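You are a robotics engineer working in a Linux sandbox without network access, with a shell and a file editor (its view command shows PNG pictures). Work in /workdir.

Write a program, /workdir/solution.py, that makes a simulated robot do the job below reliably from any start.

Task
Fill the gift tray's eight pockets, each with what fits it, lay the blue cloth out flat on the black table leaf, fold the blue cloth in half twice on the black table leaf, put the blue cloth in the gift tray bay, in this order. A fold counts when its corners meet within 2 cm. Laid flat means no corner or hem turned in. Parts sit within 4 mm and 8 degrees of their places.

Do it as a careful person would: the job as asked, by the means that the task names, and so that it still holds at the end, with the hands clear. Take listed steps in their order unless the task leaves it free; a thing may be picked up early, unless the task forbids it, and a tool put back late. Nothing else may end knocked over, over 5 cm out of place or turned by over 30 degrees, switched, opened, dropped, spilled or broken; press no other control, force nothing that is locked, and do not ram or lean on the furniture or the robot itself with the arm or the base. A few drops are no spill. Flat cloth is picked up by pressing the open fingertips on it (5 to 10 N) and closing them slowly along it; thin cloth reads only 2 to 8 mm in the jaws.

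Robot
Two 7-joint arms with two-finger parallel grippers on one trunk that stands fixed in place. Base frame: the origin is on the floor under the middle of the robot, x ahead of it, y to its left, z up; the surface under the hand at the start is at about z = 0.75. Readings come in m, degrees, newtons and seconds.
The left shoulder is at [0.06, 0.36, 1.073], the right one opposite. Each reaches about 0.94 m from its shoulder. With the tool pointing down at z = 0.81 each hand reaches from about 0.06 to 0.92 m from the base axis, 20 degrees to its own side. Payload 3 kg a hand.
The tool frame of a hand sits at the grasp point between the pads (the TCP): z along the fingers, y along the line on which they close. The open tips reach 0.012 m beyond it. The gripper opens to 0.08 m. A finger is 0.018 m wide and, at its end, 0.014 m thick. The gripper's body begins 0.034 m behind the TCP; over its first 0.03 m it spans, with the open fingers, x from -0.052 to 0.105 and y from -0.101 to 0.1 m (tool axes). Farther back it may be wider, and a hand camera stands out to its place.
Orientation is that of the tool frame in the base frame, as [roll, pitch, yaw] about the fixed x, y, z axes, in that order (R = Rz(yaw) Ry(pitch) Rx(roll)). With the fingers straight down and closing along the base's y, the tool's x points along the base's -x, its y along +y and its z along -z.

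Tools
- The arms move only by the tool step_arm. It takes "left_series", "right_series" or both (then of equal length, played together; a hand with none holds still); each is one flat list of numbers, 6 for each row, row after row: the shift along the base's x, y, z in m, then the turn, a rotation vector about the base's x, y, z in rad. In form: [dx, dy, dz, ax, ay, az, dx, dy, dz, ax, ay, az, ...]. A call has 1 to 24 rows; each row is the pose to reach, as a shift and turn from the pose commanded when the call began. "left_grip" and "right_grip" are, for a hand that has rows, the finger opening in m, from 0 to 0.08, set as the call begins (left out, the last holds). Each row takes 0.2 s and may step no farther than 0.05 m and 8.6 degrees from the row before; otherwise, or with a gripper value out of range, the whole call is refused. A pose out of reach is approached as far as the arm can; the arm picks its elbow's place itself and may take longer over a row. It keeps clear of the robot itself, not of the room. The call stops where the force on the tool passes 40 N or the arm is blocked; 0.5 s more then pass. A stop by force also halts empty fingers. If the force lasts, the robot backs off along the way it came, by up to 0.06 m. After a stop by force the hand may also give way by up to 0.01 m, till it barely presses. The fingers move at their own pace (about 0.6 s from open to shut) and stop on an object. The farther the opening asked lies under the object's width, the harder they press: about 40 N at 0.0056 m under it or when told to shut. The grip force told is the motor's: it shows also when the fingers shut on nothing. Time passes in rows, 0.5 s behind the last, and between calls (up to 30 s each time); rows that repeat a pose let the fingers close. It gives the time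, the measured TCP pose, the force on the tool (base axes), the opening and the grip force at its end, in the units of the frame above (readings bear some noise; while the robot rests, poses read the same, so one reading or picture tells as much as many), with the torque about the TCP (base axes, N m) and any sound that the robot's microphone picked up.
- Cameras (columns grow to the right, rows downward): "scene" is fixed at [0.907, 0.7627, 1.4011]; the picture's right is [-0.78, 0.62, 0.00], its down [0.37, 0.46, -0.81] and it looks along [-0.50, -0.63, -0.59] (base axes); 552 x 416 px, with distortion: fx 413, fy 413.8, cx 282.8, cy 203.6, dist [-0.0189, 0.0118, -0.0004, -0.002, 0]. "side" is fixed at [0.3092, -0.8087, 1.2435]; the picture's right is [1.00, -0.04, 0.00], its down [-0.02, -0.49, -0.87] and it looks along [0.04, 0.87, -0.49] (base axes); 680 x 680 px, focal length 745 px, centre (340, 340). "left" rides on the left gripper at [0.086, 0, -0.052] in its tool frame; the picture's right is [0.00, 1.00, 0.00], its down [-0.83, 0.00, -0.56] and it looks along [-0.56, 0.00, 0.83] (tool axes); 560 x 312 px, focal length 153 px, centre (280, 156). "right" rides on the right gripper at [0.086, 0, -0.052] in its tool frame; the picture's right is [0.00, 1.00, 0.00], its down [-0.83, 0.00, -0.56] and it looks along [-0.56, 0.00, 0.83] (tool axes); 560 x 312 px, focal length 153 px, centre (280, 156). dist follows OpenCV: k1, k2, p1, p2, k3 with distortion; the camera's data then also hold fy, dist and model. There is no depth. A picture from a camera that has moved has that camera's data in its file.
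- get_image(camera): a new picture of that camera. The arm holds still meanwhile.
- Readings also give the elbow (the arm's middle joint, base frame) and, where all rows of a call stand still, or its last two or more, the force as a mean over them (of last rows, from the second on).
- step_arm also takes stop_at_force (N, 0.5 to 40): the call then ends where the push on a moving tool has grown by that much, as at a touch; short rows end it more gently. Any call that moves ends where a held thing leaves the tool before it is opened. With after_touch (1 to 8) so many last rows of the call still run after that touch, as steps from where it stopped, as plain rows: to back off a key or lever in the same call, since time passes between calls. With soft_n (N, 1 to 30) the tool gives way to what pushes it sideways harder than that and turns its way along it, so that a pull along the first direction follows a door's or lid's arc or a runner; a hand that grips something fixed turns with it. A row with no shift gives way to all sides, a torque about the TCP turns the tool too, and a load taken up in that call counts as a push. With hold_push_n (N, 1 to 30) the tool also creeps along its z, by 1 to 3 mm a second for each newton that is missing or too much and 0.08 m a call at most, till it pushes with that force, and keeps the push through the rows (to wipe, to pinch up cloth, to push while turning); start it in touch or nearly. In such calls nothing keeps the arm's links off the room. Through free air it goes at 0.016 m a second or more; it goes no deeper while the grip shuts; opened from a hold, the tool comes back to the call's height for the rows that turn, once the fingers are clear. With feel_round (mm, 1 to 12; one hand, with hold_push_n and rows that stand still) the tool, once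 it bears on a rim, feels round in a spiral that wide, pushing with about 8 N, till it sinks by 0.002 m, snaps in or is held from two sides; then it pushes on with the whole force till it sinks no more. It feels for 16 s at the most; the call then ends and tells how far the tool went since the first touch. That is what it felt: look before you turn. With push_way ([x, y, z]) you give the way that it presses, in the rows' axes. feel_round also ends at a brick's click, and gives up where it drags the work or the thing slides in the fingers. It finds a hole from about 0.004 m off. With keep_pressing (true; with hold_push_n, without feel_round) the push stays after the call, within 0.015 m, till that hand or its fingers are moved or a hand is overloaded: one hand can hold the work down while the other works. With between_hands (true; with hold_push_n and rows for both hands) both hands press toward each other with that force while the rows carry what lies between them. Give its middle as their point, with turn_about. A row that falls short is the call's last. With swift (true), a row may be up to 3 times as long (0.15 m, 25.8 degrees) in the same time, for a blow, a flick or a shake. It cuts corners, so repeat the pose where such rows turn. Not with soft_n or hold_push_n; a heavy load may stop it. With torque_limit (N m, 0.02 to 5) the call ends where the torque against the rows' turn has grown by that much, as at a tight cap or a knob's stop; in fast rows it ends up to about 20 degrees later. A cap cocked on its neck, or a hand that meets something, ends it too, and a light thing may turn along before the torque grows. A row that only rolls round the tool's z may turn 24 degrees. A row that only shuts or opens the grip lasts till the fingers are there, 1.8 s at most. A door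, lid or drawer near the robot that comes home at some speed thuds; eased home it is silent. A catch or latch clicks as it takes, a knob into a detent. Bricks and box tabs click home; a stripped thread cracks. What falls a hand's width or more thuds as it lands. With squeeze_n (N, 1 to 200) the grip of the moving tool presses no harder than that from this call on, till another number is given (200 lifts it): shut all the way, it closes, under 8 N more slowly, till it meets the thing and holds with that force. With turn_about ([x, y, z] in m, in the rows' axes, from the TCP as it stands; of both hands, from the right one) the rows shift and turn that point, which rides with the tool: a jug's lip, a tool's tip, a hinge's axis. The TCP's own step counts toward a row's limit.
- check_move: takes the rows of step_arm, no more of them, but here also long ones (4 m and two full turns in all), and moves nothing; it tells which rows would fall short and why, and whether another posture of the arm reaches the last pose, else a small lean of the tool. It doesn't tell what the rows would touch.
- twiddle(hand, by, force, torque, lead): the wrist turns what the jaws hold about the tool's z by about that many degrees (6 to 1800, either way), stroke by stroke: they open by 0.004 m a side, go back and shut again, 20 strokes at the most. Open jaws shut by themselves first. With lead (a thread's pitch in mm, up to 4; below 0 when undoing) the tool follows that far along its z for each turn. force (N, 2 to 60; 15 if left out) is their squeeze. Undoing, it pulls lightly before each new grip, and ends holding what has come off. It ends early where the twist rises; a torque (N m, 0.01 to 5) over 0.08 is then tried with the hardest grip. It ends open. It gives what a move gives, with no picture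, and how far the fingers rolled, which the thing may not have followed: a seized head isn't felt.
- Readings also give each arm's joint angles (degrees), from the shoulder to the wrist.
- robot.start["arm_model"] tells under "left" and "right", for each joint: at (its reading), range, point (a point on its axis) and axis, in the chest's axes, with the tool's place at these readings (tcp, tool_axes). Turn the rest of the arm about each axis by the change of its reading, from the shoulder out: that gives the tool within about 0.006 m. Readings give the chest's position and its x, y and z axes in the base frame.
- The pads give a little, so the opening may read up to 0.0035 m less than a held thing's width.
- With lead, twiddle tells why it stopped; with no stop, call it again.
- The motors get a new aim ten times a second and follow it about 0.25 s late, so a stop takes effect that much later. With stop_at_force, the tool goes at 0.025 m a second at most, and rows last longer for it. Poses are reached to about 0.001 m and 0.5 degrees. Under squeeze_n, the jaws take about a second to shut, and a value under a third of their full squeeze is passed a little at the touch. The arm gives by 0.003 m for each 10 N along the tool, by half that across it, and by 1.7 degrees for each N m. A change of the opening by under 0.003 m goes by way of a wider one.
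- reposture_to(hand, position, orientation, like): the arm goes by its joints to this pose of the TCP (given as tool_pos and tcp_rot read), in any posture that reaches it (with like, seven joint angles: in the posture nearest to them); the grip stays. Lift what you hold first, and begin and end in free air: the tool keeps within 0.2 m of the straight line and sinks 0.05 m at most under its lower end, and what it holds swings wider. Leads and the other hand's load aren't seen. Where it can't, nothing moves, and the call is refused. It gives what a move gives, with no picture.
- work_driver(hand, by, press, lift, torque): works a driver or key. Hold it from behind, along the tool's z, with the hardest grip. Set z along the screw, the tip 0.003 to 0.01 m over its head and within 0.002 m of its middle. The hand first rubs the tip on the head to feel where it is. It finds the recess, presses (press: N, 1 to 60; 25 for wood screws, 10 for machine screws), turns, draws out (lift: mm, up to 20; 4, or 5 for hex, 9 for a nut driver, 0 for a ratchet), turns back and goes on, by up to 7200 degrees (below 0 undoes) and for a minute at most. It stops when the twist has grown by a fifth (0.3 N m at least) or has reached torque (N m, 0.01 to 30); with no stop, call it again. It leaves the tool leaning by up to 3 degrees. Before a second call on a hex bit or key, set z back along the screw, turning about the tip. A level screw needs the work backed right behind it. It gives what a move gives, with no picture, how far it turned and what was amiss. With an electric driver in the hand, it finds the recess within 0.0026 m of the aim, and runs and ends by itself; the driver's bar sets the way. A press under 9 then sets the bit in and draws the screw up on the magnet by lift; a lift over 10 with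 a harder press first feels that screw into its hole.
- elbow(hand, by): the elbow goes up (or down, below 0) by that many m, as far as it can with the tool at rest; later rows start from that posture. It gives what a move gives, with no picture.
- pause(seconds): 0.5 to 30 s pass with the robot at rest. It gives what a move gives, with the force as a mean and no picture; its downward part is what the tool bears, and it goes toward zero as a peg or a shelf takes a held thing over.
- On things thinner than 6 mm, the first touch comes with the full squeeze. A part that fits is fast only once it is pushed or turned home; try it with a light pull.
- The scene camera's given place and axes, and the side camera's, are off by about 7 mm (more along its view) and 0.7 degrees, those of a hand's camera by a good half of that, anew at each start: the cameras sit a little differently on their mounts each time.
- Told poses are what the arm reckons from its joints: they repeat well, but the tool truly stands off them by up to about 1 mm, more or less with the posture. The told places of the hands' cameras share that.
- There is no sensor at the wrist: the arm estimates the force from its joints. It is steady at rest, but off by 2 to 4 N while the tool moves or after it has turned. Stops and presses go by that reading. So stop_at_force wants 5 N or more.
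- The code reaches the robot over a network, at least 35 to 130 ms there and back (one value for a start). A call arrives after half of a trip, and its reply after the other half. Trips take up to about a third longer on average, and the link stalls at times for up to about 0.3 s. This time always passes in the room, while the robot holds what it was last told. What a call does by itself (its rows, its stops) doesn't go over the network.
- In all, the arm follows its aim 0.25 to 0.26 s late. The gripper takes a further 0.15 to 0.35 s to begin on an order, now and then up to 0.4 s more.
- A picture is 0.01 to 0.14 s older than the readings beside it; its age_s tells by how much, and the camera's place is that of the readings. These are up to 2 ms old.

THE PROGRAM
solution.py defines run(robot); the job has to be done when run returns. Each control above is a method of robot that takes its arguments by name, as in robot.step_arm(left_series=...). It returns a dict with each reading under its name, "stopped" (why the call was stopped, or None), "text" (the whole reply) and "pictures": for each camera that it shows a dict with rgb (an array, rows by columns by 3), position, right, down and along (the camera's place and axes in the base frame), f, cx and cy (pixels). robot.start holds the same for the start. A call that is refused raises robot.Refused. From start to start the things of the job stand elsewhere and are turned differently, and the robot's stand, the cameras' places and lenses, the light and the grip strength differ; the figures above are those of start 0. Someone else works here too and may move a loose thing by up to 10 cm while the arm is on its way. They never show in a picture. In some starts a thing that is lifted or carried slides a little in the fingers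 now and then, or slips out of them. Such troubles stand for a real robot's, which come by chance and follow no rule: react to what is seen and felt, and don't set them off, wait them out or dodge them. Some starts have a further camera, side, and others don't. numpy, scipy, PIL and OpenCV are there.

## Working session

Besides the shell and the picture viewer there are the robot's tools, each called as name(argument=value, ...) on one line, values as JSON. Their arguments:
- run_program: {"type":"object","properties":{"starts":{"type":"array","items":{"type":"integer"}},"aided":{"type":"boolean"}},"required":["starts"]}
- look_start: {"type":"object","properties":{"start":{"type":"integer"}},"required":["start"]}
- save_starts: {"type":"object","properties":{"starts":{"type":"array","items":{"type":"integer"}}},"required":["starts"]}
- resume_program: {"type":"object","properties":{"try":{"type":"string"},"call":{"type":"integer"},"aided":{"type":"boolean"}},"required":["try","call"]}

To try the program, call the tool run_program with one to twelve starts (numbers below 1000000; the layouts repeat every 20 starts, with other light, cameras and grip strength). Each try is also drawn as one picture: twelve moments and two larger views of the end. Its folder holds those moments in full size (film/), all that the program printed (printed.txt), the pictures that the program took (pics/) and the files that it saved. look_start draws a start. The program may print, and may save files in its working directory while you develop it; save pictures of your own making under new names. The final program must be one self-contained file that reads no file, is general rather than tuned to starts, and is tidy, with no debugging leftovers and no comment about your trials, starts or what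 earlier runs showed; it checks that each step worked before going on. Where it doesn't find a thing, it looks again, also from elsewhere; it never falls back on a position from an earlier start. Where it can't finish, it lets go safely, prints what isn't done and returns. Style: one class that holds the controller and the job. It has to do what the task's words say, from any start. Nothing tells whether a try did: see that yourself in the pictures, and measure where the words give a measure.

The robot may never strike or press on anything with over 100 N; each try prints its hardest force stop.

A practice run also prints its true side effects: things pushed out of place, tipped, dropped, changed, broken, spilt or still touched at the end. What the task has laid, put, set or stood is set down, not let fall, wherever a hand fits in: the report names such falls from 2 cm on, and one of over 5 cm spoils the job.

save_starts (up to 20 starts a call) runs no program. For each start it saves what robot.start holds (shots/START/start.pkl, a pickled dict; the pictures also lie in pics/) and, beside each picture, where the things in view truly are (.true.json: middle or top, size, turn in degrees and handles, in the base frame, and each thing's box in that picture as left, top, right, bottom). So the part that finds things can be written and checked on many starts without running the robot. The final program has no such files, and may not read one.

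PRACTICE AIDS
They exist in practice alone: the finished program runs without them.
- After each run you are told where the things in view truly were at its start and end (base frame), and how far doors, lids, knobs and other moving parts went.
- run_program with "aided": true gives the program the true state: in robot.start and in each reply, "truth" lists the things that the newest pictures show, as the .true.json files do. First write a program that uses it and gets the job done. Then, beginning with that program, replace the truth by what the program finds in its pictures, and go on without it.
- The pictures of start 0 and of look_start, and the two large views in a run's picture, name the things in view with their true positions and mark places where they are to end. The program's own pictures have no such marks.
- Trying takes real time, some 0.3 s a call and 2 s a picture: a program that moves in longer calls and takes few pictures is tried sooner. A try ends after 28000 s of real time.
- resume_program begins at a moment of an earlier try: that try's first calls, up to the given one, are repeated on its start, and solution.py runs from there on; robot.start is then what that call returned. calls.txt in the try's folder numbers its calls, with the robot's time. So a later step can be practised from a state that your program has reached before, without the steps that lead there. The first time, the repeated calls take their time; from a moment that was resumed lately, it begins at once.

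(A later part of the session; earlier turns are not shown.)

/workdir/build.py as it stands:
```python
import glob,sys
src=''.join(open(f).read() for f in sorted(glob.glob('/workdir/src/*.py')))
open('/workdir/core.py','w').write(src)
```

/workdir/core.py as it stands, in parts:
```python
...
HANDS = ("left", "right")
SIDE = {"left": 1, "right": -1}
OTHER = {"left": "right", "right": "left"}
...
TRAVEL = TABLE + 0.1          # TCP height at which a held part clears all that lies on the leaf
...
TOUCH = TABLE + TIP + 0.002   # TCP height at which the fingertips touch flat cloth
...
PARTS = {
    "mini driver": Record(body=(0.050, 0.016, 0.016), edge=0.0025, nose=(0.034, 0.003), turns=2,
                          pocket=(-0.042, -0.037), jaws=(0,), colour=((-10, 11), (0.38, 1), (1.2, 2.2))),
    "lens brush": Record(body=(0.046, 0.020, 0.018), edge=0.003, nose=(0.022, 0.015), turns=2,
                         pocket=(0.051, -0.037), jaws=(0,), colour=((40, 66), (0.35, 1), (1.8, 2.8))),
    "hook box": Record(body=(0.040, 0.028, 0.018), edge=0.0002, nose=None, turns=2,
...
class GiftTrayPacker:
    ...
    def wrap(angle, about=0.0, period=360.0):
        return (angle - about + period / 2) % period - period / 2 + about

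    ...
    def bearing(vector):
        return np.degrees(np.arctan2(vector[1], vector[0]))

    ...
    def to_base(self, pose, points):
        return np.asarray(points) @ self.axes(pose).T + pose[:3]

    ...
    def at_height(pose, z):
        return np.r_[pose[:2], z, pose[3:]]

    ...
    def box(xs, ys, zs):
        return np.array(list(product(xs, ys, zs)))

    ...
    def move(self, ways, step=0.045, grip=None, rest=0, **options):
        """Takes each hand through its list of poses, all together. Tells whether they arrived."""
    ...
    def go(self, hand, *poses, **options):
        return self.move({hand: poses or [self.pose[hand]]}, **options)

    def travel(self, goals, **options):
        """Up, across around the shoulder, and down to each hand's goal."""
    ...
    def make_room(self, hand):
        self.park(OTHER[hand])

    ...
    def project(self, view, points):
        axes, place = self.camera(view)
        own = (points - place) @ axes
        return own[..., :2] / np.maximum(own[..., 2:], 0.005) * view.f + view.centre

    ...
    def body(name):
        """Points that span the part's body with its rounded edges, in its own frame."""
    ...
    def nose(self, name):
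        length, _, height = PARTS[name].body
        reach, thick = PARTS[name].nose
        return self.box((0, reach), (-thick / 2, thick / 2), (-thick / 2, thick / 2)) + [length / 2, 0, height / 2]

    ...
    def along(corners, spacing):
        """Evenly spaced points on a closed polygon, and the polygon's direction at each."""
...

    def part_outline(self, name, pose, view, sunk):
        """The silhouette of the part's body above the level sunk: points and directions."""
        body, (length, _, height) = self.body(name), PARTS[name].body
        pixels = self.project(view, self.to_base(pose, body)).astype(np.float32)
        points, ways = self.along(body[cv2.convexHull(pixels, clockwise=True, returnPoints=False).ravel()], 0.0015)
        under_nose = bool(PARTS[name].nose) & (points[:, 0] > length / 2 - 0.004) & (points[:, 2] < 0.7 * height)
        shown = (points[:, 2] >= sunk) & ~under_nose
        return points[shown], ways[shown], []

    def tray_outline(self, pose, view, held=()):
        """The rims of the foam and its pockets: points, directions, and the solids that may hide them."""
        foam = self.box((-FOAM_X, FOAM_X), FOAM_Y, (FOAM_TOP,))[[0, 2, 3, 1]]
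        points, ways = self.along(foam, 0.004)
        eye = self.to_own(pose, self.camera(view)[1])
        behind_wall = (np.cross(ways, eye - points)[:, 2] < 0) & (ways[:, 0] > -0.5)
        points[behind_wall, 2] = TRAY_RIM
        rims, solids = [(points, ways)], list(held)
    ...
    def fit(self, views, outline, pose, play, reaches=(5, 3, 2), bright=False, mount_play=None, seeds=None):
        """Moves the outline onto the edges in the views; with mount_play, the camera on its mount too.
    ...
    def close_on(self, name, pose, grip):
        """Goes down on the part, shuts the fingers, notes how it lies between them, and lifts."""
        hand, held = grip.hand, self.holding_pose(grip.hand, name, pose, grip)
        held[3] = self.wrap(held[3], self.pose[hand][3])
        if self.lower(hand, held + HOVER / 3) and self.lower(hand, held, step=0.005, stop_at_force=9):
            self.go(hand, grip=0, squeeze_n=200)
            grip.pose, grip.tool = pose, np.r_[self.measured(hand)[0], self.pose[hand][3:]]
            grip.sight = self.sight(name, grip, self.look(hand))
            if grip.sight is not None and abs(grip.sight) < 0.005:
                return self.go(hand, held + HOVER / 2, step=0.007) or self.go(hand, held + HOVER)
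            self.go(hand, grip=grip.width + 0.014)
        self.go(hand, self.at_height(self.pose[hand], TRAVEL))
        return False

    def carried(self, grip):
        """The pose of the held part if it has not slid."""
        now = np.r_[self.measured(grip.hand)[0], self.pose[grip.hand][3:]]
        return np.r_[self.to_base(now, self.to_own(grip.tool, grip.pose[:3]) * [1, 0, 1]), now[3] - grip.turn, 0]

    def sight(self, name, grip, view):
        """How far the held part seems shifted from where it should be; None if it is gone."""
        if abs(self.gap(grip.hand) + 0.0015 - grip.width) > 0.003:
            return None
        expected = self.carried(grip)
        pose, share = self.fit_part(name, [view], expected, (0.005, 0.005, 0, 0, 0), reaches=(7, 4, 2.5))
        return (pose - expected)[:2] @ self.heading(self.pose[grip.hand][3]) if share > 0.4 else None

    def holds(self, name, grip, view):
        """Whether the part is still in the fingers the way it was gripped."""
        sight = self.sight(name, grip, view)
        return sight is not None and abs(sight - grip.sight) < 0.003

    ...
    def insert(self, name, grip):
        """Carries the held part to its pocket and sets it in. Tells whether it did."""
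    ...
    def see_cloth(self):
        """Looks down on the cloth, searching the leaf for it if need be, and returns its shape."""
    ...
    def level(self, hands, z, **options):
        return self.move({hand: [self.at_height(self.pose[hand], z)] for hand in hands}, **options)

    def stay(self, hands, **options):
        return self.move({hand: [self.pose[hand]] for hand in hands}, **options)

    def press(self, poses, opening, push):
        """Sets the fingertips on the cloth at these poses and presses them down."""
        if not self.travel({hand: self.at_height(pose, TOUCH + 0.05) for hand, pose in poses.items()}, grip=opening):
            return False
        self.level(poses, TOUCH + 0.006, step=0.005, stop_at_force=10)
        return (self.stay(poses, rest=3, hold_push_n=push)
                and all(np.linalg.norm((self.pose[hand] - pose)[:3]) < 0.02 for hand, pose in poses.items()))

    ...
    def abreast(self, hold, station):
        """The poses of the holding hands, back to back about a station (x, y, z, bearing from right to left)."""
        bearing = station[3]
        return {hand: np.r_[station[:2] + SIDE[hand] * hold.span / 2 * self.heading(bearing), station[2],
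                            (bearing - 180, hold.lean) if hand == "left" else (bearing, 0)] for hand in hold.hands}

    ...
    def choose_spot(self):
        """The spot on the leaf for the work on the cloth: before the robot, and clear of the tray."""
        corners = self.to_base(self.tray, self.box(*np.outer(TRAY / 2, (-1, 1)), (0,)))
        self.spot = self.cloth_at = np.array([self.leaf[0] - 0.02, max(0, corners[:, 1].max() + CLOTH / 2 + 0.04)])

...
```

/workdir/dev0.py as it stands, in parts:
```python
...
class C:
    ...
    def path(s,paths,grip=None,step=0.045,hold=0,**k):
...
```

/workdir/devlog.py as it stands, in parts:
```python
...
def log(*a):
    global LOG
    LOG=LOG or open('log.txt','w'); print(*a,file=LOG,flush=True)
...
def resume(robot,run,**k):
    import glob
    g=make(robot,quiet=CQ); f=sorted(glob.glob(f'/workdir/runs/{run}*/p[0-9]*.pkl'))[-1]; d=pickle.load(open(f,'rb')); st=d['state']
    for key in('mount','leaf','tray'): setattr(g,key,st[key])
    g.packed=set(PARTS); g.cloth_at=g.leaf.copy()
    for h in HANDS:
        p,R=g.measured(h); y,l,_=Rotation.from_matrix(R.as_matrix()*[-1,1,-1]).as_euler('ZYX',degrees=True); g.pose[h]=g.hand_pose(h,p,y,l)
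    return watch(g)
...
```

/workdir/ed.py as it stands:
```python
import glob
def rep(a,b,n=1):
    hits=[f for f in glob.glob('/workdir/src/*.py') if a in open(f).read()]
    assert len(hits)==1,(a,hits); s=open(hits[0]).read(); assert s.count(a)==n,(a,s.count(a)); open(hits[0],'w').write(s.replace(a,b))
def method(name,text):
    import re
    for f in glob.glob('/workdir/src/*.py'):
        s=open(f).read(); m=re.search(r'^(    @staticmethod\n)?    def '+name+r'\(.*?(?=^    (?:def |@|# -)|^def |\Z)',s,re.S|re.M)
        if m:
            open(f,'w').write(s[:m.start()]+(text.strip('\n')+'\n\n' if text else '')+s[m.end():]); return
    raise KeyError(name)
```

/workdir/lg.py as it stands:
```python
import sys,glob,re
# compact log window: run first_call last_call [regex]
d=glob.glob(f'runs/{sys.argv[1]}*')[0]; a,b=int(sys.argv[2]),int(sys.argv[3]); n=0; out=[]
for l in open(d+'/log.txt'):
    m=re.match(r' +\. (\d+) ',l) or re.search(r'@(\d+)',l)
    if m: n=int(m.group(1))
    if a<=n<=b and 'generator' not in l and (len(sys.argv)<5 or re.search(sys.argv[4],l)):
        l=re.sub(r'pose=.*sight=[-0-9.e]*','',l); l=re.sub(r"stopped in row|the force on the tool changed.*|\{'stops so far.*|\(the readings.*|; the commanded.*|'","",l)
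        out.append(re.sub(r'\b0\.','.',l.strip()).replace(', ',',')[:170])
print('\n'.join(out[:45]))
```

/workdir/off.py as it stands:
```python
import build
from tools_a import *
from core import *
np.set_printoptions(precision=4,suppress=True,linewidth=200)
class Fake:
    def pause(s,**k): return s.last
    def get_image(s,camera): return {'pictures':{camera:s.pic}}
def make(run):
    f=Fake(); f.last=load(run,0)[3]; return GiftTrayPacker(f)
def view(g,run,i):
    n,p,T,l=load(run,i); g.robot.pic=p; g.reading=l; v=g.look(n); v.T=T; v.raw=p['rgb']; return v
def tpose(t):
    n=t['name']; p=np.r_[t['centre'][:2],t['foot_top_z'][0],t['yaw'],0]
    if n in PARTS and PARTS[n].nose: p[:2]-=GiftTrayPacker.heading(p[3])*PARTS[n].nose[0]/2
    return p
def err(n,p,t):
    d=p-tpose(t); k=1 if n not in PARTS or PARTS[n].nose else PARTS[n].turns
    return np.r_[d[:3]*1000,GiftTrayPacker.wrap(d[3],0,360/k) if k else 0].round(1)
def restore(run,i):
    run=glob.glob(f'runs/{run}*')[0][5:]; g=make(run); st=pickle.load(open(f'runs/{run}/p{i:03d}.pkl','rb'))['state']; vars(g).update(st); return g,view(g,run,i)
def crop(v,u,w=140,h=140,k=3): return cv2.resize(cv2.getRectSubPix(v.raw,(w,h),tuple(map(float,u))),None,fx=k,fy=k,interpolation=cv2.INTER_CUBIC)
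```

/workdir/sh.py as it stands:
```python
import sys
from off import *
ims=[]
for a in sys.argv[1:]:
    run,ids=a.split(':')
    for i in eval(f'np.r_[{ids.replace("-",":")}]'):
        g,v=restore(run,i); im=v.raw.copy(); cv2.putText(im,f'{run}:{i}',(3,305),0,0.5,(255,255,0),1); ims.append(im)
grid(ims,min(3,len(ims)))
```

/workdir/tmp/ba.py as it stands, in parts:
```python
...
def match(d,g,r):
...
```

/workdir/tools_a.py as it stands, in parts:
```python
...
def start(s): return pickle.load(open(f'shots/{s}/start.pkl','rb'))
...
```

View /workdir/tmp/b.png

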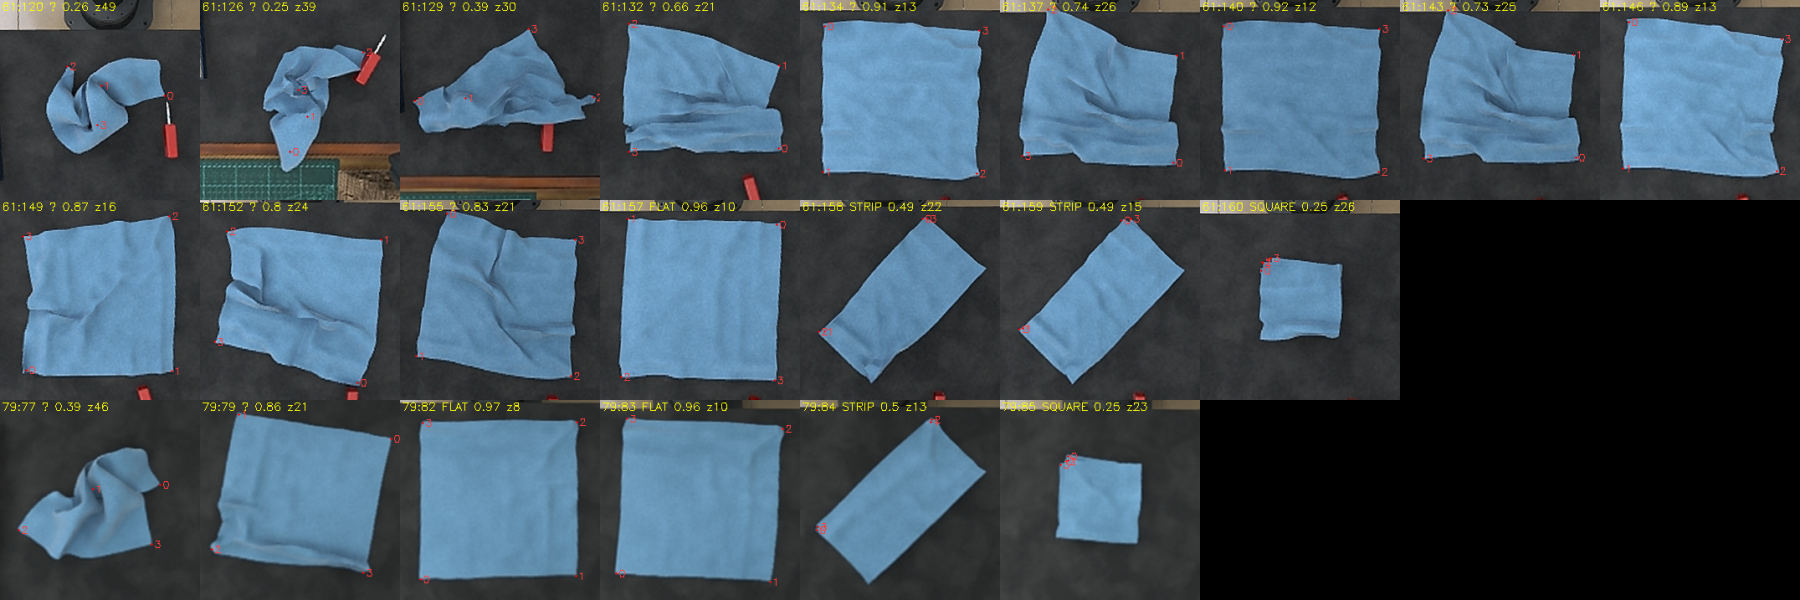

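View /workdir/tmp/a.png

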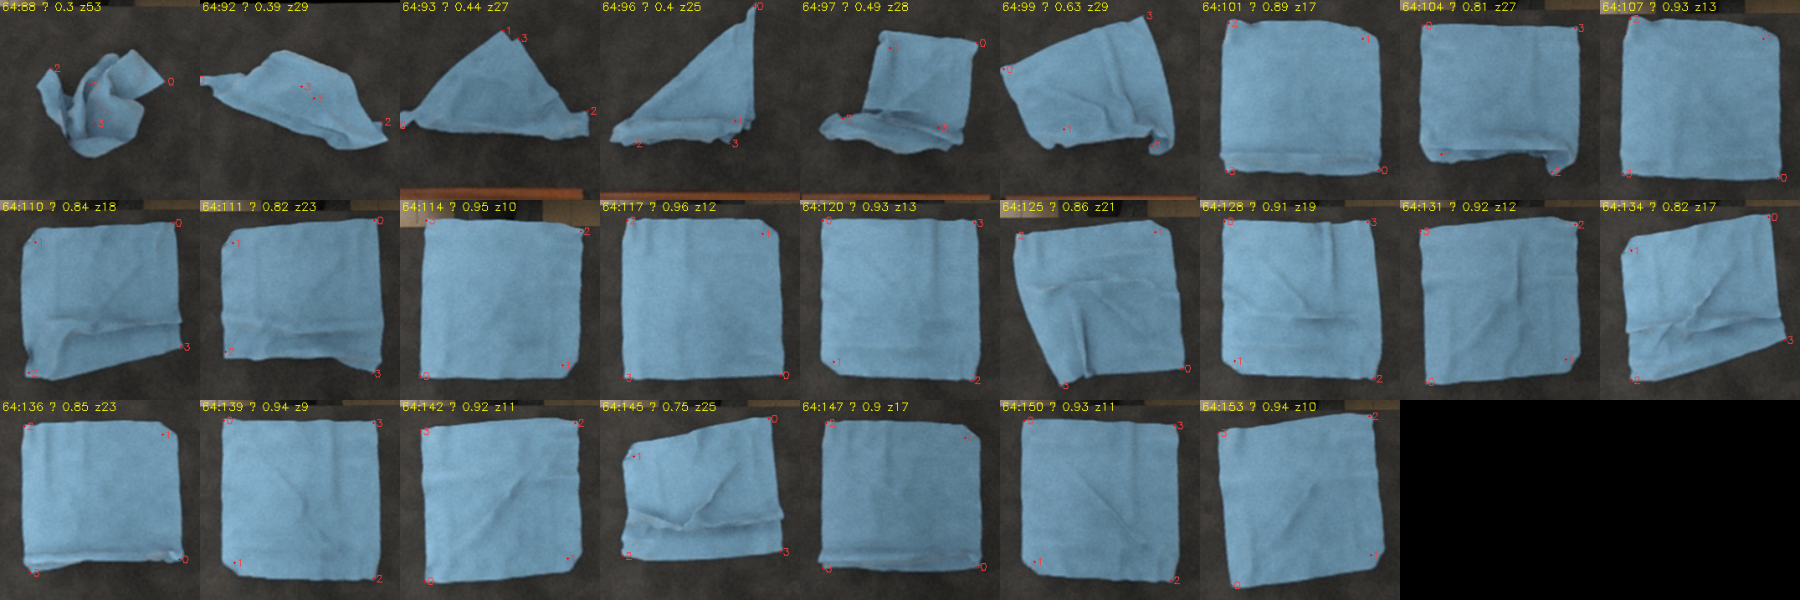

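```bash
cd /workdir; python3 lg.py 047_start42 42 72 'sight|fit_part|measure|plan' | cut -c1-170; python3 lg.py 047_start61 48 56 'sight|fit_part' | cut -c1-170;  python3 lg.py 047_start47 100 126 | cut -c1-170; python3 sh.py 047_start42:19,20 047_start61:20,21 047_start47:35,36
```

```text
fit_part (mini driver,(v17),[.448,.108,.75,7.5,.0]) -> ([.4476,.1079,.75,3.534,.0],1) @44
plan_grip (mini driver,[.4476,.1079,.75,183.534,.0],arr(170,2)) -> {hand=right,turn=180,lean=0,width=.016,cost=.04117,seat=0} @44
fit_part (mini driver,(v17,v18),[.4476,.1079,.751,183.534,.0]) -> ([.4473,.1078,.751,183.1538,.0],.8052) @46
measure (mini driver,[.4476,.1079,.75,183.534,.0],(v17,v18)) -> [.4473,.1078,.75,183.1538,.0] @46
fit_part (mini driver,(v19),[.4473,.1074,.75,-176.8462,.0],(.005,.005,0,0,0)) -> ([.4499,.1086,.75,-176.8462,.0],.9231) @50
sight (mini driver,{hand=right,turn=180,lean=0,width=.016,cost=.04117,seat=0,pose=[.4473,.1078,.75,183.1538,.0],tool=[.4465,.1074,.7703,3.1538,.0]},v19) -> .00262 @50
close_on (mini driver,[.4473,.1078,.75,183.1538,.0],{hand=right,turn=180,lean=0,width=.016,cost=.04117,seat=0,}) -> True @51
pick (mini driver) -> {hand=right,turn=180,lean=0,width=.016,cost=.04117,seat=0,} @51
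fit_part (mini driver,(v20),[.5561,-.353,.7933,-176.3329,.0],(.005,.005,0,0,0)) -> ([.5645,-.3514,.7933,-176.3329,.0],.3) @53
sight (mini driver,{hand=right,turn=180,lean=0,width=.016,cost=.04117,seat=0,},v20) -> None @53
holds (mini driver,{hand=right,turn=180,lean=0,width=.016,cost=.04117,seat=0,},v20) -> False @53
insert (mini driver,{hand=right,turn=180,lean=0,width=.016,cost=.04117,seat=0,}) -> False @53
set_down (mini driver,{hand=right,turn=180,lean=0,width=.016,cost=.04117,seat=0,}) -> None @57
plan_grip (mini driver,[.4473,.1078,.75,183.1538,.0],[]) -> {hand=right,turn=180,lean=0,width=.016,cost=.04212,seat=0} @57
fit_part (mini driver,(v21),[.4473,.1078,.75,7.5,.0]) -> ([.4477,.1082,.75,2.7466,.0],1) @59
plan_grip (mini driver,[.4477,.1082,.75,182.7466,.0],arr(184,2)) -> {hand=right,turn=180,lean=0,width=.016,cost=.04313,seat=0} @59
fit_part (mini driver,(v21,v22),[.4477,.1082,.751,182.7466,.0]) -> ([.4476,.1082,.751,182.7544,.0],.8701) @61
measure (mini driver,[.4477,.1082,.75,182.7466,.0],(v21,v22)) -> [.4476,.1082,.75,182.7544,.0] @61
fit_part (mini driver,(v23),[.4476,.1082,.75,-177.2456,.0],(.005,.005,0,0,0)) -> ([.4497,.1093,.75,-177.2456,.0],1) @65
sight (mini driver,{hand=right,turn=180,lean=0,width=.016,cost=.04313,seat=0,pose=[.4476,.1082,.75,182.7544,.0],tool=[.4471,.1082,.7704,2.7544,.0]},v23) -> .002192 @65
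close_on (mini driver,[.4476,.1082,.75,182.7544,.0],{hand=right,turn=180,lean=0,width=.016,cost=.04313,seat=0,}) -> True @66
pick (mini driver) -> {hand=right,turn=180,lean=0,width=.016,cost=.04313,seat=0,} @66
fit_part (mini driver,(v24),[.5557,-.3525,.7935,-176.3329,.0],(.005,.005,0,0,0)) -> ([.5649,-.3532,.7935,-176.3329,.0],.7) @68
sight (mini driver,{hand=right,turn=180,lean=0,width=.016,cost=.04313,seat=0,},v24) -> .009137 @68
holds (mini driver,{hand=right,turn=180,lean=0,width=.016,cost=.04313,seat=0,},v24) -> False @68
insert (mini driver,{hand=right,turn=180,lean=0,width=.016,cost=.04313,seat=0,}) -> False @68
set_down (mini driver,{hand=right,turn=180,lean=0,width=.016,cost=.04313,seat=0,}) -> None @72
plan_grip (mini driver,[.4476,.1082,.75,182.7544,.0],[]) -> {hand=right,turn=180,lean=0,width=.016,cost=.04311,seat=0} @72
fit_part (mini driver,(v17,v18),[.6233,.1057,.751,184.0768,.0]) -> ([.6228,.1056,.751,184.0159,.0],1) @48
fit_part (mini driver,(v19),[.6228,.1057,.75,-175.9841,.0],(.005,.005,0,0,0)) -> ([.625,.1069,.75,-175.9841,.0],.875) @52
sight (mini driver,{hand=right,turn=180,lean=0,width=.016,cost=.03981,seat=0,pose=[.6228,.1056,.75,184.0159,.0],tool=[.623,.1057,.7698,4.0159,.0]},v19) -> .002306 @52
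close_on (mini driver,[.6228,.1056,.75,184.0159,.0],{hand=right,turn=180,lean=0,width=.016,cost=.03981,seat=0,}) -> True @53
pick (mini driver) -> {hand=right,turn=180,lean=0,width=.016,cost=.03981,seat=0,} @53
fit_part (mini driver,(v20),[.6578,-.2535,.7938,-176.2368,.0],(.005,.005,0,0,0)) -> ([.6651,-.2546,.7938,-176.2368,.0],1) @55
sight (mini driver,{hand=right,turn=180,lean=0,width=.016,cost=.03981,seat=0,},v20) -> .007202 @55
holds (mini driver,{hand=right,turn=180,lean=0,width=.016,cost=.03981,seat=0,},v20) -> False @55
insert (mini driver,{hand=right,turn=180,lean=0,width=.016,cost=.03981,seat=0,}) -> False @55
fit_tray ((v33),[.3998,-.4566,.75,-.3952,.0]) -> ([.3953,-.4604,.75,-.3011,.0],.9973) @100
spot_tray (v33,[.3958,-.4606,.75,-.3952,.0]) -> [.3953,-.4604,.75,-.3011,.0] @100
fit_tray ((v33),[.3953,-.4604,.75,-.3011,.0]) -> ([.3953,-.4604,.75,-.3013,.0],.9973) @100
fit_part (mini driver,(v33),[.3361,-.4971,.7536,-.3011,.0],(.005,.005,0,5,0),.0094) -> ([.3379,-.4974,.7536,.0698,.0],.7347) @100
point_nose (mini driver,[.3361,-.4971,.7536,-.3011,.0],v33) -> [.3361,-.4971,.7536,-.3011,.0] @100
seated (mini driver,v33) -> True @100
check_pockets ((mini driver)) -> None @100
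pack (mini driver) -> None @100
plan_grip (lens brush,[.372,.4037,.75,172.5,.0],[]) -> {hand=left,turn=180,lean=0,width=.02,cost=1.413,seat=None} @100
. 101 159.7 r [.3796,-.5802,1.0302] F[-.2,-1.7,1.1] g0.019
. 102 162.9 l [.4349,.3955,.8519] F[-.7,-3.1,1.6] g0.0799 {left_grip: .08}
spot_part (lens brush,v34,[.372,.4037],(.3,.3)) -> ([.374,.4037,.75,172.5,.0],.9728) @103
fit_part (lens brush,(v34),[.374,.4037,.75,172.5,.0]) -> ([.3744,.4039,.75,168.532,.0],1) @103
point_nose (lens brush,[.3744,.4039,.75,168.532,.0],v34) -> [.3744,.4039,.75,168.532,.0] @103
inspect (lens brush,left,-7.5) -> ([.3744,.4039,.75,168.532,.0],v34) @103
plan_grip (lens brush,[.3744,.4039,.75,168.532,.0],arr(21,2)) -> {hand=left,turn=180,lean=0,width=.02,cost=1.279,seat=None} @103
. 104 165.6 l [.4751,.1194,.9724] F[-1.0,-1.7,.7] g0.0799
free_spot (left) -> [.456,.092] @105
. 106 168.9 l [.3743,.4042,.8125] F[-1.1,-3.9,.6] g0.034 {left_grip: .034}
fit_part (lens brush,(v34,v36),[.3744,.4039,.751,168.532,.0]) -> ([.3748,.404,.751,168.3376,.0],.9324) @107
measure (lens brush,[.3744,.4039,.75,168.532,.0],(v34,v36)) -> [.3748,.404,.75,168.3376,.0] @107
. 108 169.9 l [.3752,.4042,.7854] F[-.7,-1.6,.5] g0.034
lower (left,[.3748,.404,.7853,-11.6624,.0]) -> True @108
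. 109 171.1 l [.375,.4037,.7716] F[-1.1,-.2,.6] g0.034 {stop_at_force: 9}
lower (left,[.3748,.404,.772,-11.6624,.0]) -> True @109
. 110 172.2 l [.375,.4037,.7716] F[-1.5,-.3,.6] g0.019 {squeeze_n: 200,left_grip: .0}
fit_part (lens brush,(v37),[.3747,.4038,.75,-191.6624,.0],(.005,.005,0,0,0)) -> ([.3799,.4027,.75,-191.6624,.0],1) @111
sight (lens brush,{hand=left,turn=180,lean=0,width=.02,cost=1.279,seat=None,spot=[.456,.092],pose=[.3748,.404,.75,168.3376,.0],tool=[.375,.4037,.7716,-11.6624,.0]},v37) -
. 112 173.5 l [.375,.4037,.7716] F[-1.4,-.4,.7] g0.0343 {left_grip: .034}
. 113 174.5 l [.3754,.404,.8499] F[1.1,-.5,-.7] g0.0343
close_on (lens brush,[.3748,.404,.75,168.3376,.0],{hand=left,turn=180,lean=0,width=.02,cost=1.279,seat=None,spot=[.456,.092],}) -> False @113
pick (lens brush) -> None @113
pack (lens brush) -> None @113
plan_grip (lens brush,[.374,.4037,.75,172.5,.0],[]) -> {hand=left,turn=180,lean=0,width=.02,cost=2.369,seat=None} @113
. 114 177.2 l [.4368,.3956,.8517] F[.3,-.8,-.1] g0.0796 {left_grip: .08}
spot_part (lens brush,v38,[.374,.4037],(.3,.3)) -> ([.374,.4037,.75,165.0,.0],.9732) @115
fit_part (lens brush,(v38),[.374,.4037,.75,165.0,.0]) -> ([.3741,.404,.75,168.4314,.0],1) @115
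point_nose (lens brush,[.3741,.404,.75,168.4314,.0],v38) -> [.3741,.404,.75,168.4314,.0] @115
inspect (lens brush,left,-7.5) -> ([.3741,.404,.75,168.4314,.0],v38) @115
plan_grip (lens brush,[.3741,.404,.75,168.4314,.0],arr(21,2)) -> {hand=left,turn=180,lean=0,width=.02,cost=2.379,seat=None} @115
. 116 180.0 l [.475,.12,.9723] F[1.0,-1.8,.4] g0.0796
free_spot (left) -> [.456,.088] @117
. 118 183.9 l [.3744,.4036,.8119] F[.4,.6,-.2] g0.0343 {left_grip: .034}
fit_part (lens brush,(v38,v40),[.3741,.404,.751,168.4314,.0]) -> ([.3744,.404,.751,168.3897,.0],.9865) @119
measure (lens brush,[.3741,.404,.75,168.4314,.0],(v38,v40)) -> [.3744,.404,.75,168.3897,.0] @119
```

View /workdir/tmp/a.png

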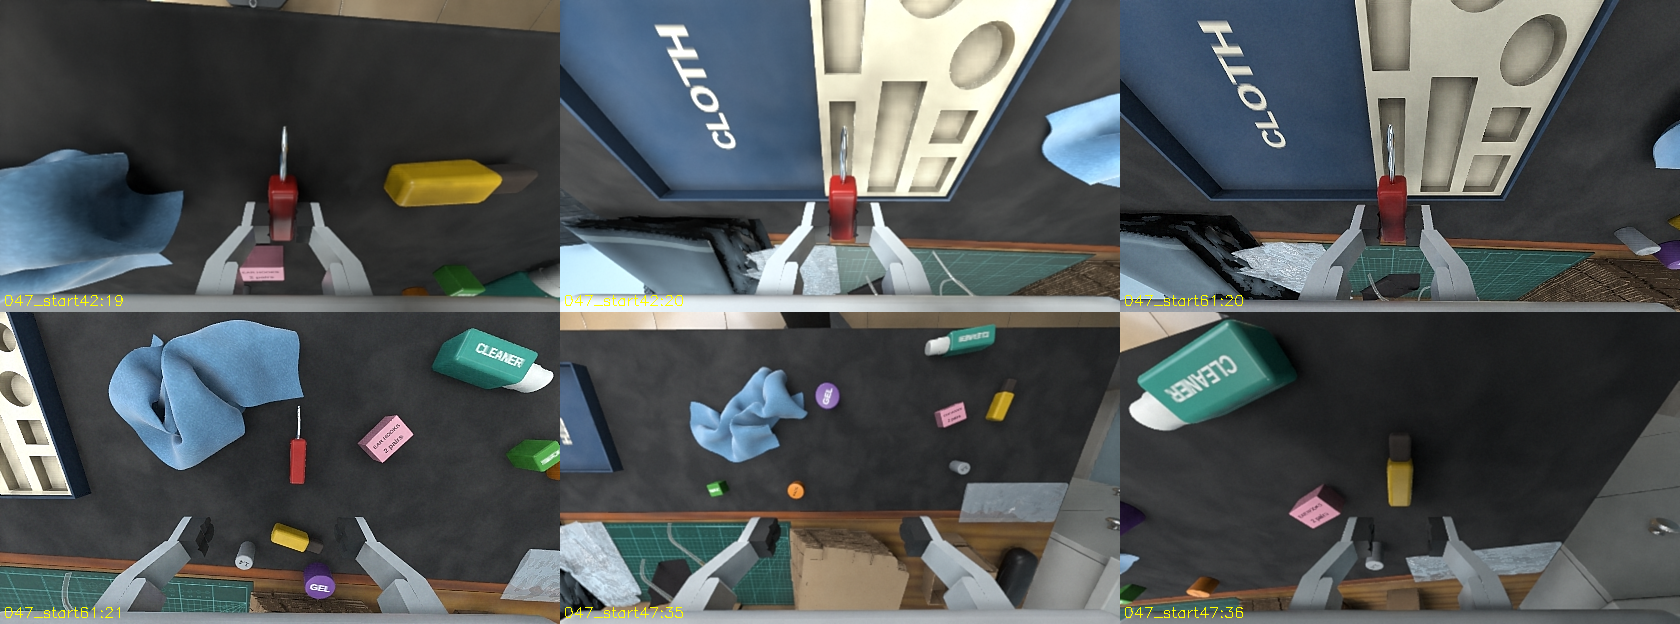

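```bash
cd /workdir; python3 - <<'E'
from ed import *
method('part_outline','''
    def part_outline(self, name, pose, view, sunk):
        """The silhouette of the part's body above the level sunk, passing over the root of its nose: points and directions."""
        body, (length, _, height) = self.body(name), PARTS[name].body
        pixels = self.project(view, self.to_base(pose, body)).astype(np.float32)
        points, ways = self.along(body[cv2.convexHull(pixels, clockwise=True, returnPoints=False).ravel()], 0.0015)
        shown = np.ones(len(points), bool)
        if PARTS[name].nose:
            thick, aside = PARTS[name].nose[1], np.abs(points[:, 1])
            under = (points[:, 0] > length / 2 - 0.004) & (points[:, 2] < 0.7 * height)
            root = under & (aside < 0.3 * thick - 0.001)
            points[root, 0], points[root, 2] = length / 2, (height + thick) / 2
            shown = ~under | root | (aside > 0.7 * thick + 0.001)
        shown &= points[:, 2] >= sunk
        return points[shown], ways[shown]
''')
method('fit_part','''
    def fit_part(self, name, views, pose, play=(0.01, 0.01, 0, 10, 0), sunk=-1.0, hidden=(), **options):
        play = np.multiply(play, [1, 1, 1, PARTS[name].turns > 0, PARTS[name].turns > 0])
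        return self.fit(views, lambda at, view: (*self.part_outline(name, at, view, sunk), hidden), pose, play, **options)
''')
rep("""        pose, share = self.fit_part(name, [view], expected, (0.005, 0.005, 0, 0, 0), reaches=(7, 4, 2.5))
""","""        beyond = self.to_base(self.pose[grip.hand], self.box((0.012, 0.06), (-0.03, 0.03), (-0.004, 0.02)))
        pose, share = self.fit_part(name, [view], expected, (0.005, 0.005, 0, 0, 0), hidden=[beyond], reaches=(7, 4, 2.5))
""")
E
cat > tmp/o7.py <<'E'
import sys,re; sys.path.insert(0,'/workdir')
from off import *
res={}
for d in sorted(glob.glob('runs/04[57]*')):
    prev=None
    for l in open(d+'/log.txt'):
        m=re.match(r' *sight \(([a-z ]+), \{hand=(\w+), turn=(\d+), lean=(-?\d+), width=([.\d]+).*pose=(\[.*?\]), tool=(\[.*?\])(, sight=.*)?\}, v(\d+)\) -> (\S+)',l)
        if not m or not PARTS[m[1]].nose: continue
        g,v=restore(d[5:],int(m[9])); G=Record(hand=m[2],turn=int(m[3]),width=float(m[5]),pose=np.array(eval(m[6])),tool=np.array(eval(m[7])))
        s=g.sight(m[1],G,v); s=None if s is None else round(float(s)*1e3,1); e=err(m[1],g.carried(G),v.T[m[1]]) if m[1] in v.T else np.zeros(3)
        if m[8]: res.setdefault((m[1],G.turn),[]).append(f"{prev}>{s}"+(f"({np.linalg.norm(e[:3]):.0f})" if np.linalg.norm(e[:3])>2.2 else ''))
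        else:
            prev=s
            if s is None or abs(s)>2.5: print(d[5:],m[1],m[2],m[9],s,e)
for k,v in res.items(): print(k,*v)
E
python3 tmp/o7.py | cut -c1-300
```

```text
045_start27 lens brush left 25 -4.6 [-0.6 -0.8  0.  -1. ]
045_start44 mini driver left 15 5.1 [-1.3 -2.9  0.  -0.3]
045_start49 lens brush left 25 -2.9 [ 0.2 -0.3  0.   0.5]
045_start66 lens brush right 26 -2.9 [ 0.  -0.6  0.   0.1]
047_start61 lens brush right 51 -2.7 [ 0.5  0.4  0.  -0.2]
('mini driver', 0) 1.2>-0.8 1.3>1.1 2.0>2.0 1.2>1.6 1.3>1.0 0.6>1.2 1.0>2.1 0.8>1.4 1.1>-0.3
('lens brush', 0) 1.5>1.8 1.4>1.8 1.5>1.7 1.7>2.0 1.3>2.0 2.2>2.8 1.7>2.1 1.4>1.5 1.9>-0.8(7) -1.5>2.5(3) 2.3>3.4
('cleaner bottle', 0) 0.9>1.1 0.5>0.8 0.7>1.2 -0.2>-0.1 0.3>0.6 0.8>1.1 0.3>0.6(3) -0.2>0.4
('mini driver', 180) 0.9>2.2 1.4>2.0 1.5>1.8 1.4>1.8 1.6>2.6 1.3>2.2 1.9>2.0 1.6>2.2 1.6>1.6 1.2>1.2 1.5>1.5 1.3>1.2 1.6>1.2 1.2>1.7 1.6>1.9 1.2>-0.0
('lens brush', 180) -2.9>-1.9 -2.7>-2.6
('cleaner bottle', 180) -0.2>0.5 -0.1>-0.6 -0.0>0.8
```

```bash
cd /workdir; for s in 77 61 64; do grep -h "STOP" runs/047_start$s/log.txt | grep -v "stop_at_force" | cut -c1-260 | sed "s/^ */$s/; s/0\././g; s/, /,/g" | head -8; done; python3 lg.py 047_start77 118 130 | cut -c1-150; python3 lg.py 047_start47 328 345 'cleaner|push' | cut -c1-150 | head -12
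```

```text
77. 129 169.5 r [.346,-.1849,.8497] F[.3,2.8,-1.7] g.0  STOP stopped in row 14 (right hand): the held thing left the tool; the commanded pose is now the measured one {'stopped in row 14 (right hand)': 'the held thing left the tool; the commanded p
77. 354 557.5 l [.3685,.4341,.8361] F[-.7,-2.3,.0] g.0  STOP stopped in row 3 (left hand): the held thing left the tool; the commanded pose is now the measured one {'stopped in row 3 (left hand)': 'the held thing left the tool; the commanded pose
77. 524 911.2 l [.1919,.0505,.8675] F[-.7,-.4,-1.7] g.0027 r [.1926,-.052,.8668] F[.2,.1,.2] g.0027  STOP stopped in row 3 (left hand): the arm was blocked (arm near the robot's body); the commanded pose is now the measured one {'stops
77. 572 101.4 l [.4253,.0786,.762] F[-.8,.0,.1] g.0424 r [.4257,-.0781,.765] F[-1.7,.3,2.7] g.0418 {'hold_push_n': 5} STOP stopped in row 2 (left hand): the force on the tool passed its limit at 40 N (the readings are from after the st
77. 583 1039.3 l [.4165,.0398,.7645] F[.5,1.0,1.8] g.0029 r [.3533,-.1118,.764] F[.3,-1.0,3.9] g.0023 {'hold_push_n': 7,'squeeze_n': 7.5,'left_grip': .0,'right_grip': .0} STOP stopped in row 2 (right hand): the force on the tool pass
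61. 517 859.2 l [.6534,.106,.7784] F[-.6,1.0,-.6] g.0252 r [.6643,-.0281,.7643] F[1.9,.2,1.4] g.0399 {'hold_push_n': 5,'left_grip': .04,'right_grip': .04} STOP stopped in row 1 (left hand): the force on the tool passed its limit at 4
61. 546 921.9 l [.6494,.0907,.7787] F[-.9,.8,-.2] g.0315 r [.6959,-.0359,.7659] F[-1.1,-.4,2.5] g.0403 {'hold_push_n': 5,'left_grip': .04,'right_grip': .04} STOP stopped in row 1 (left hand): the force on the tool passed its limit a
64. 163 247.7 r [.5366,-.1756,.8499] F[1.8,-1.6,1.3] g.0  STOP stopped in row 9 (right hand): the held thing left the tool; the commanded pose is now the measured one {'stopped in row 9 (right hand)': 'the held thing left the tool; the commanded po
64. 372 575.7 l [.5,.1226,.7642] F[1.1,-2.6,.4] g.0169 r [.424,-.1101,.7621] F[-.7,.5,.5] g.0161 {'hold_push_n': 7,'squeeze_n': 7.5,'left_grip': .0,'right_grip': .0} STOP stopped in row 1 (right hand): the force on the tool passed 
64. 384 598.3 l [.5222,.12,.7641] F[.4,-1.6,.6] g.0418 r [.5228,-.1205,.762] F[-2.9,.7,.8] g.0422 {'hold_push_n': 5} STOP stopped in row 4 (right hand): the force on the tool passed its limit at 40 N (the readings are from after the sto
. 118 156.1 r [.3545,-.3836,.7885] F[-.9,-1.7,.5] g0.0189
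empty (right) -> False @118
. 119 157.4 r [.355,-.384,.787] F[-.4,-.3,-.9] g0.0189 {stop_at_force: 6} STOP  3 (right hand):
lower (right,[.3551,-.3834,.7773,-2.4725,8.0]) -> False @119
. 120 158.8 r [.3547,-.384,.7844] F[-.6,-.9,.1] g0.0189 {stop_at_force: 6} STOP  4 (right hand):
lower (right,[.355,-.384,.7773,-2.4725,8.0]) -> False @120
. 121 159.6 r [.3546,-.3839,.7886] F[.3,-.4,-.5] g0.0189
. 122 160.6 r [.3501,-.386,.7894] F[.9,.0,.7] g0.0189
lower (right,[.3504,-.3865,.7886,-2.4563,8.0]) -> True @122
. 123 161.4 r [.3501,-.3861,.7893] F[1.7,-.9,-.2] g0.0189
. 124 162.3 r [.3508,-.3872,.7891] F[.0,-.3,-.8] g0.0189
. 125 163.1 r [.3505,-.3865,.7892] F[.3,-2.5,.6] g0.0189
empty (right) -> False @125
. 126 164.2 r [.3507,-.3862,.7875] F[.2,.2,-1.0] g0.0189 {stop_at_force: 6} STOP  3 (right hand):
lower (right,[.3505,-.3865,.7773,-2.1732,8.0]) -> False @126
. 127 165.4 r [.351,-.3859,.7871] F[.9,.9,.9] g0.0189 {stop_at_force: 6} STOP  3 (right hand):
lower (right,[.3507,-.3862,.7773,-2.1732,8.0]) -> False @127
. 128 166.2 r [.3509,-.3859,.788] F[.3,1.5,.2] g0.0189
sink (lens brush,[.3524,-.385,.7762,-2.4563,8.0]) -> False @128
insert (lens brush,{hand=right,turn=0,lean=8,width=.02,cost=1.22,seat=0,}) -> False @128
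empty (right) -> False @128
empty (right) -> False @128
. 129 169.5 r [.346,-.1849,.8497] F[.3,2.8,-1.7] g0.0  STOP  14 (right hand): the held thing left the tool
. 130 174.9 r [.3444,-.0915,.8334] F[.1,-.4,.4] g0.0 {stop_at_force: 6}
spot_part (cleaner bottle,v101,[.274,.3218],(.3,.3)) -> ([.274,.3238,.75,97.5,.0],.8177) @329
fit_part (cleaner bottle,(v101),[.274,.3238,.75,97.5,.0]) -> ([.2755,.3254,.75,98.5928,.0],.8976) @329
point_nose (cleaner bottle,[.2755,.3254,.75,98.5928,.0],v101) -> [.2755,.3254,.75,278.5928,.0] @329
inspect (cleaner bottle,right,90) -> ([.2755,.3254,.75,278.5928,.0],v101) @329
plan_grip (cleaner bottle,[.2755,.3254,.75,278.5928,.0],arr(154,2)) -> {hand=right,turn=180,lean=-16,width=.026,cost=5.816,seat=None} @329
pick (cleaner bottle) -> None @332
pack (cleaner bottle) -> None @332
plan_grip (cleaner bottle,[.274,.3238,.75,97.5,.0],[]) -> {hand=right,turn=0,lean=-16,width=.026,cost=7.084,seat=None} @332
spot_part (cleaner bottle,v103,[.274,.3238],(.3,.3)) -> ([.276,.3238,.75,97.5,.0],.9311) @334
fit_part (cleaner bottle,(v103),[.276,.3238,.75,97.5,.0]) -> ([.2753,.3254,.75,98.4357,.0],.8667) @334
point_nose (cleaner bottle,[.2753,.3254,.75,98.4357,.0],v103) -> [.2753,.3254,.75,278.4357,.0] @334
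inspect (cleaner bottle,right,90) -> ([.2753,.3254,.75,278.4357,.0],v103) @334
```

```bash
cd /workdir; python3 - <<'E'
from ed import *
rep("abs(grip.sight) < 0.005","abs(grip.sight) < 0.007")
rep("abs(sight - grip.sight) < 0.003","abs(sight - grip.sight) < 0.0011 * max(2, self.moved.count(name) + 1)")
E
python3 build.py; sed -n '/^def snap/,/^def /p' exp.py | tail -12 | cut -c1-250; cat > exp2.py <<'E'
from devlog import *
from exp import snap
U=lambda v: v/np.linalg.norm(v)
def rub(g,hand,a,b,f,op=.002,yaw=None):
    g.make_room(hand); yaw=g.wrap(g.bearing(b-a)+90,-30*SIDE[hand],180) if yaw is None else yaw
    ok=g.press({hand:np.r_[a,TOUCH,yaw,0]},op,f); ok2=g.go(hand,np.r_[b,g.pose[hand][2:]],step=.004,hold_push_n=f); g.level([hand],TRAVEL,step=.02)
    log('NOTE rub',f,ok,ok2)
def stroke(g,a,b,f,gap=.135,op=.002,pin=12,lean=0):
    e=U(b-a); hand='left' if e[1]>0 else 'right'; o=OTHER[hand]
    hold=Record(hands=HANDS,span=gap,lean=lean,station=np.r_[a-e*gap/2,TOUCH,g.wrap(g.bearing(e),90,180)]); above=g.at_height(hold.station,TRAVEL)
    g.travel(g.abreast(Record(**{**vars(hold),'span':.24}),above),grip=op); g.move({h:[p] for h,p in g.abreast(hold,above).items()},step=.015)
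    ok=g.press(g.abreast(hold,hold.station),op,f); g.stay([o],rest=2,hold_push_n=pin,keep_pressing=True)
    ok2=g.go(hand,np.r_[b,g.pose[hand][2:]],step=.004,hold_push_n=f); g.level(HANDS,TRAVEL,step=.02)
    g.move({h:[p] for h,p in g.abreast(Record(**{**vars(hold),'span':.24}),above).items()})
    log('NOTE stroke',f,ok,ok2)
def box_corner(g,c,q):
    K=g.to_base(np.r_[c.centre,0,c.yaw,0],g.box(*np.outer(c.size/2,(-1,1)),(0,)))[:,:2]; k=K[np.linalg.norm(K-q,axis=1).argmin()]; return k,U(c.centre-k)
E
cat > solution.py <<'E'
import sys; sys.path.insert(0,'/workdir')
from exp2 import *
def run(robot):
    t=robot.start['clock']
    try:
        if t<700:
            g=resume(robot,'047_start79'); g.choose_spot(); c=g.see_cloth()
            k,e=box_corner(g,c,c.Q[0]); stroke(g,k+e*.06,k-e*.012,3,gap=.102,lean=-16); c=g.see_cloth()
            k,e=box_corner(g,c,c.Q[0]); rub(g,'right',k+e*.03,k+e*.03+[0,-.01],3); c=g.see_cloth()
            k,e=box_corner(g,c,c.Q[0]); rub(g,'right',k+e*.03,k+e*.03+[-.01,0],8); c=g.see_cloth()
        else:
            g=resume(robot,'047_start64'); g.choose_spot(); c=g.see_cloth()
            for f in(3,8):
                k,e=box_corner(g,c,c.Q[1]); rub(g,'right',k+e*.028,k+e*.075,f); c=g.see_cloth()
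            k,e=box_corner(g,c,c.Q[1]); stroke(g,k+e*.06,k-e*.012,3); c=g.see_cloth()
    except Exception: log(traceback.format_exc()); print('EXC')
E
```

```text
def snap(g,label,cam='scene'):
    g.robot.get_image(camera=cam); t=g.robot.T['blue cloth']; q=np.array(t['own_corners'])
    log('NOTE snap',g.robot.n-1,label,f'@{g.robot.calls}','gaps',[round(g.gap(h)*1e3,1) for h in HANDS],'corners',((q-[0,0,.75])*1e3).round().astype(int).tolist())
def fold1(g,c,op=.036,inset=.02,way=1,un=False):
def snap(g,label,cam='scene'):
    g.robot.get_image(camera=cam); t=g.robot.T['blue cloth']; q=np.array(t['own_corners']); y=getattr(g,'nyaw',0)
    o=g.to_own(np.r_[q.mean(0)[:2],TABLE,y,0],q)*1e3
    log('NOTE snap',g.robot.n-1,label,f'@{g.robot.calls}','gaps',[round(g.gap(h)*1e3,1) for h in HANDS],'s,t,z',*o.T.round().astype(int).tolist(),'max',round(np.linalg.norm(o[:,None]-o,axis=2).max()),'top',round((t['top_z']-.75)*1e3),t['lies_open'])
def fold2r(g,c,op=.066,f=7,lean=16,d=.1,sq=30,off=.008,z1=.005):
```

resume_program(try="047_start79", call=363, aided=true)

```text
start 79: the program ran to its end; ended at 700 s after 30 calls; force stops 0; side effects: none; picture: runs/048_start79/film.png
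truly, at the start (base frame, m): gift tray middle [0.58, -0.331, 0.758], turned 87.0 degrees; cleaner bottle middle [0.672, 0.016, 0.763], turned -86.0 degrees; mini driver middle [0.463, 0.165, 0.758], turned -165.0 degrees; lens brush middle [0.599, 0.19, 0.759], turned 42.0 degrees; gel pot middle [0.464, 0.07, 0.761], turned -25.0 degrees; pad pot middle [0.678, 0.185, 0.76], turned 44.0 degrees; screw vial middle [0.734, 0.078, 0.763], turned 171.0 degrees; hook box middle [0.607, 0.063, 0.759], turned -133.0 degrees; wax cube middle [0.573, 0.333, 0.761], turned 33.0 degrees; blue cloth middle [0.56, -0.078, 0.764], its own corners [[0.536, 0.016, 0.751], [0.543, -0.088, 0.75], [0.607, -0.204, 0.751], [0.629, 0.003, 0.751]], 39% lying open; black table leaf top [0.568, -0.05, 0.75], turned -90.0 degrees; gift tray bay top [0.521, -0.328, 0.753], turned 87.0 degrees; left temple arm middle [0.8, -0.209, 0.779], turned to -0.0 degrees (shut 85.0, open 0.0); corner tab middle [0.804, 0.162, 0.805], turned to 0.0 degrees (shut 0.0, open 90.0); corner tab middle [0.803, 0.16, 0.803], turned to 0.0 degrees (shut 0.0, open 90.0); box near end wall middle [0.796, 0.116, 0.806], turned to 3.0 degrees (shut 0.0, open 90.0)
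truly, at the end (base frame, m): gift tray middle [0.578, -0.333, 0.758], turned 87.0 degrees; cleaner bottle middle [0.65, -0.373, 0.767], turned 87.0 degrees; mini driver middle [0.612, -0.377, 0.762], turned 87.0 degrees; lens brush middle [0.617, -0.283, 0.763], turned 87.0 degrees; gel pot middle [0.658, -0.275, 0.765], turned 137.0 degrees; pad pot middle [0.693, -0.313, 0.764], turned 23.0 degrees; screw vial middle [0.701, -0.27, 0.767], turned 150.0 degrees; hook box middle [0.69, -0.402, 0.763], turned -93.0 degrees; wax cube middle [0.692, -0.357, 0.765], turned -3.0 degrees; blue cloth middle [0.531, 0.004, 0.753], its own corners [[0.46, -0.045, 0.751], [0.467, -0.045, 0.752], [0.468, -0.05, 0.751], [0.474, -0.056, 0.751]], 26% lying open; black table leaf top [0.568, -0.05, 0.75], turned -90.0 degrees; gift tray bay top [0.519, -0.33, 0.753], turned 87.0 degrees; corner tab middle [0.791, 0.069, 0.807], turned to 5.0 degrees (shut 0.0, open 90.0); corner tab middle [0.791, 0.067, 0.804], turned to 0.0 degrees (shut 0.0, open 90.0); box near end wall middle [0.796, 0.116, 0.806], turned to 3.0 degrees (shut 0.0, open 90.0); box near end wall middle [0.795, 0.114, 0.803], turned to 0.0 degrees (shut 0.0, open 90.0)
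truly, parts that move: left temple arm turns from 85 (shut) to 0 (open) degrees: -0 at the start, -0 to -0 on the way, -0 at the end; corner tab turns from 0 (shut) to 90 (open) degrees: 0 at the start, 0 to 5 on the way, 5 at the end; corner tab turns from 0 (shut) to 90 (open) degrees: 0 at the start, 0 to 0 on the way, 0 at the end; box near end wall turns from 0 (shut) to 90 (open) degrees: 3 at the start, 0 to 90 on the way, 0 at the end; lid ear turns from 0 (shut) to 90 (open) degrees: 90 at the start, 90 to 90 on the way, 90 at the end; lid ear turns from 0 (shut) to 90 (open) degrees: 0 at the start, 0 to 0 on the way, 0 at the end; lid ear turns from 0 (shut) to 90 (open) degrees: 0 at the start, 0 to 0 on the way, 0 at the end; corner tab turns from 0 (shut) to 90 (open) degrees: 0 at the start, 0 to 0 on the way, 0 at the end
```

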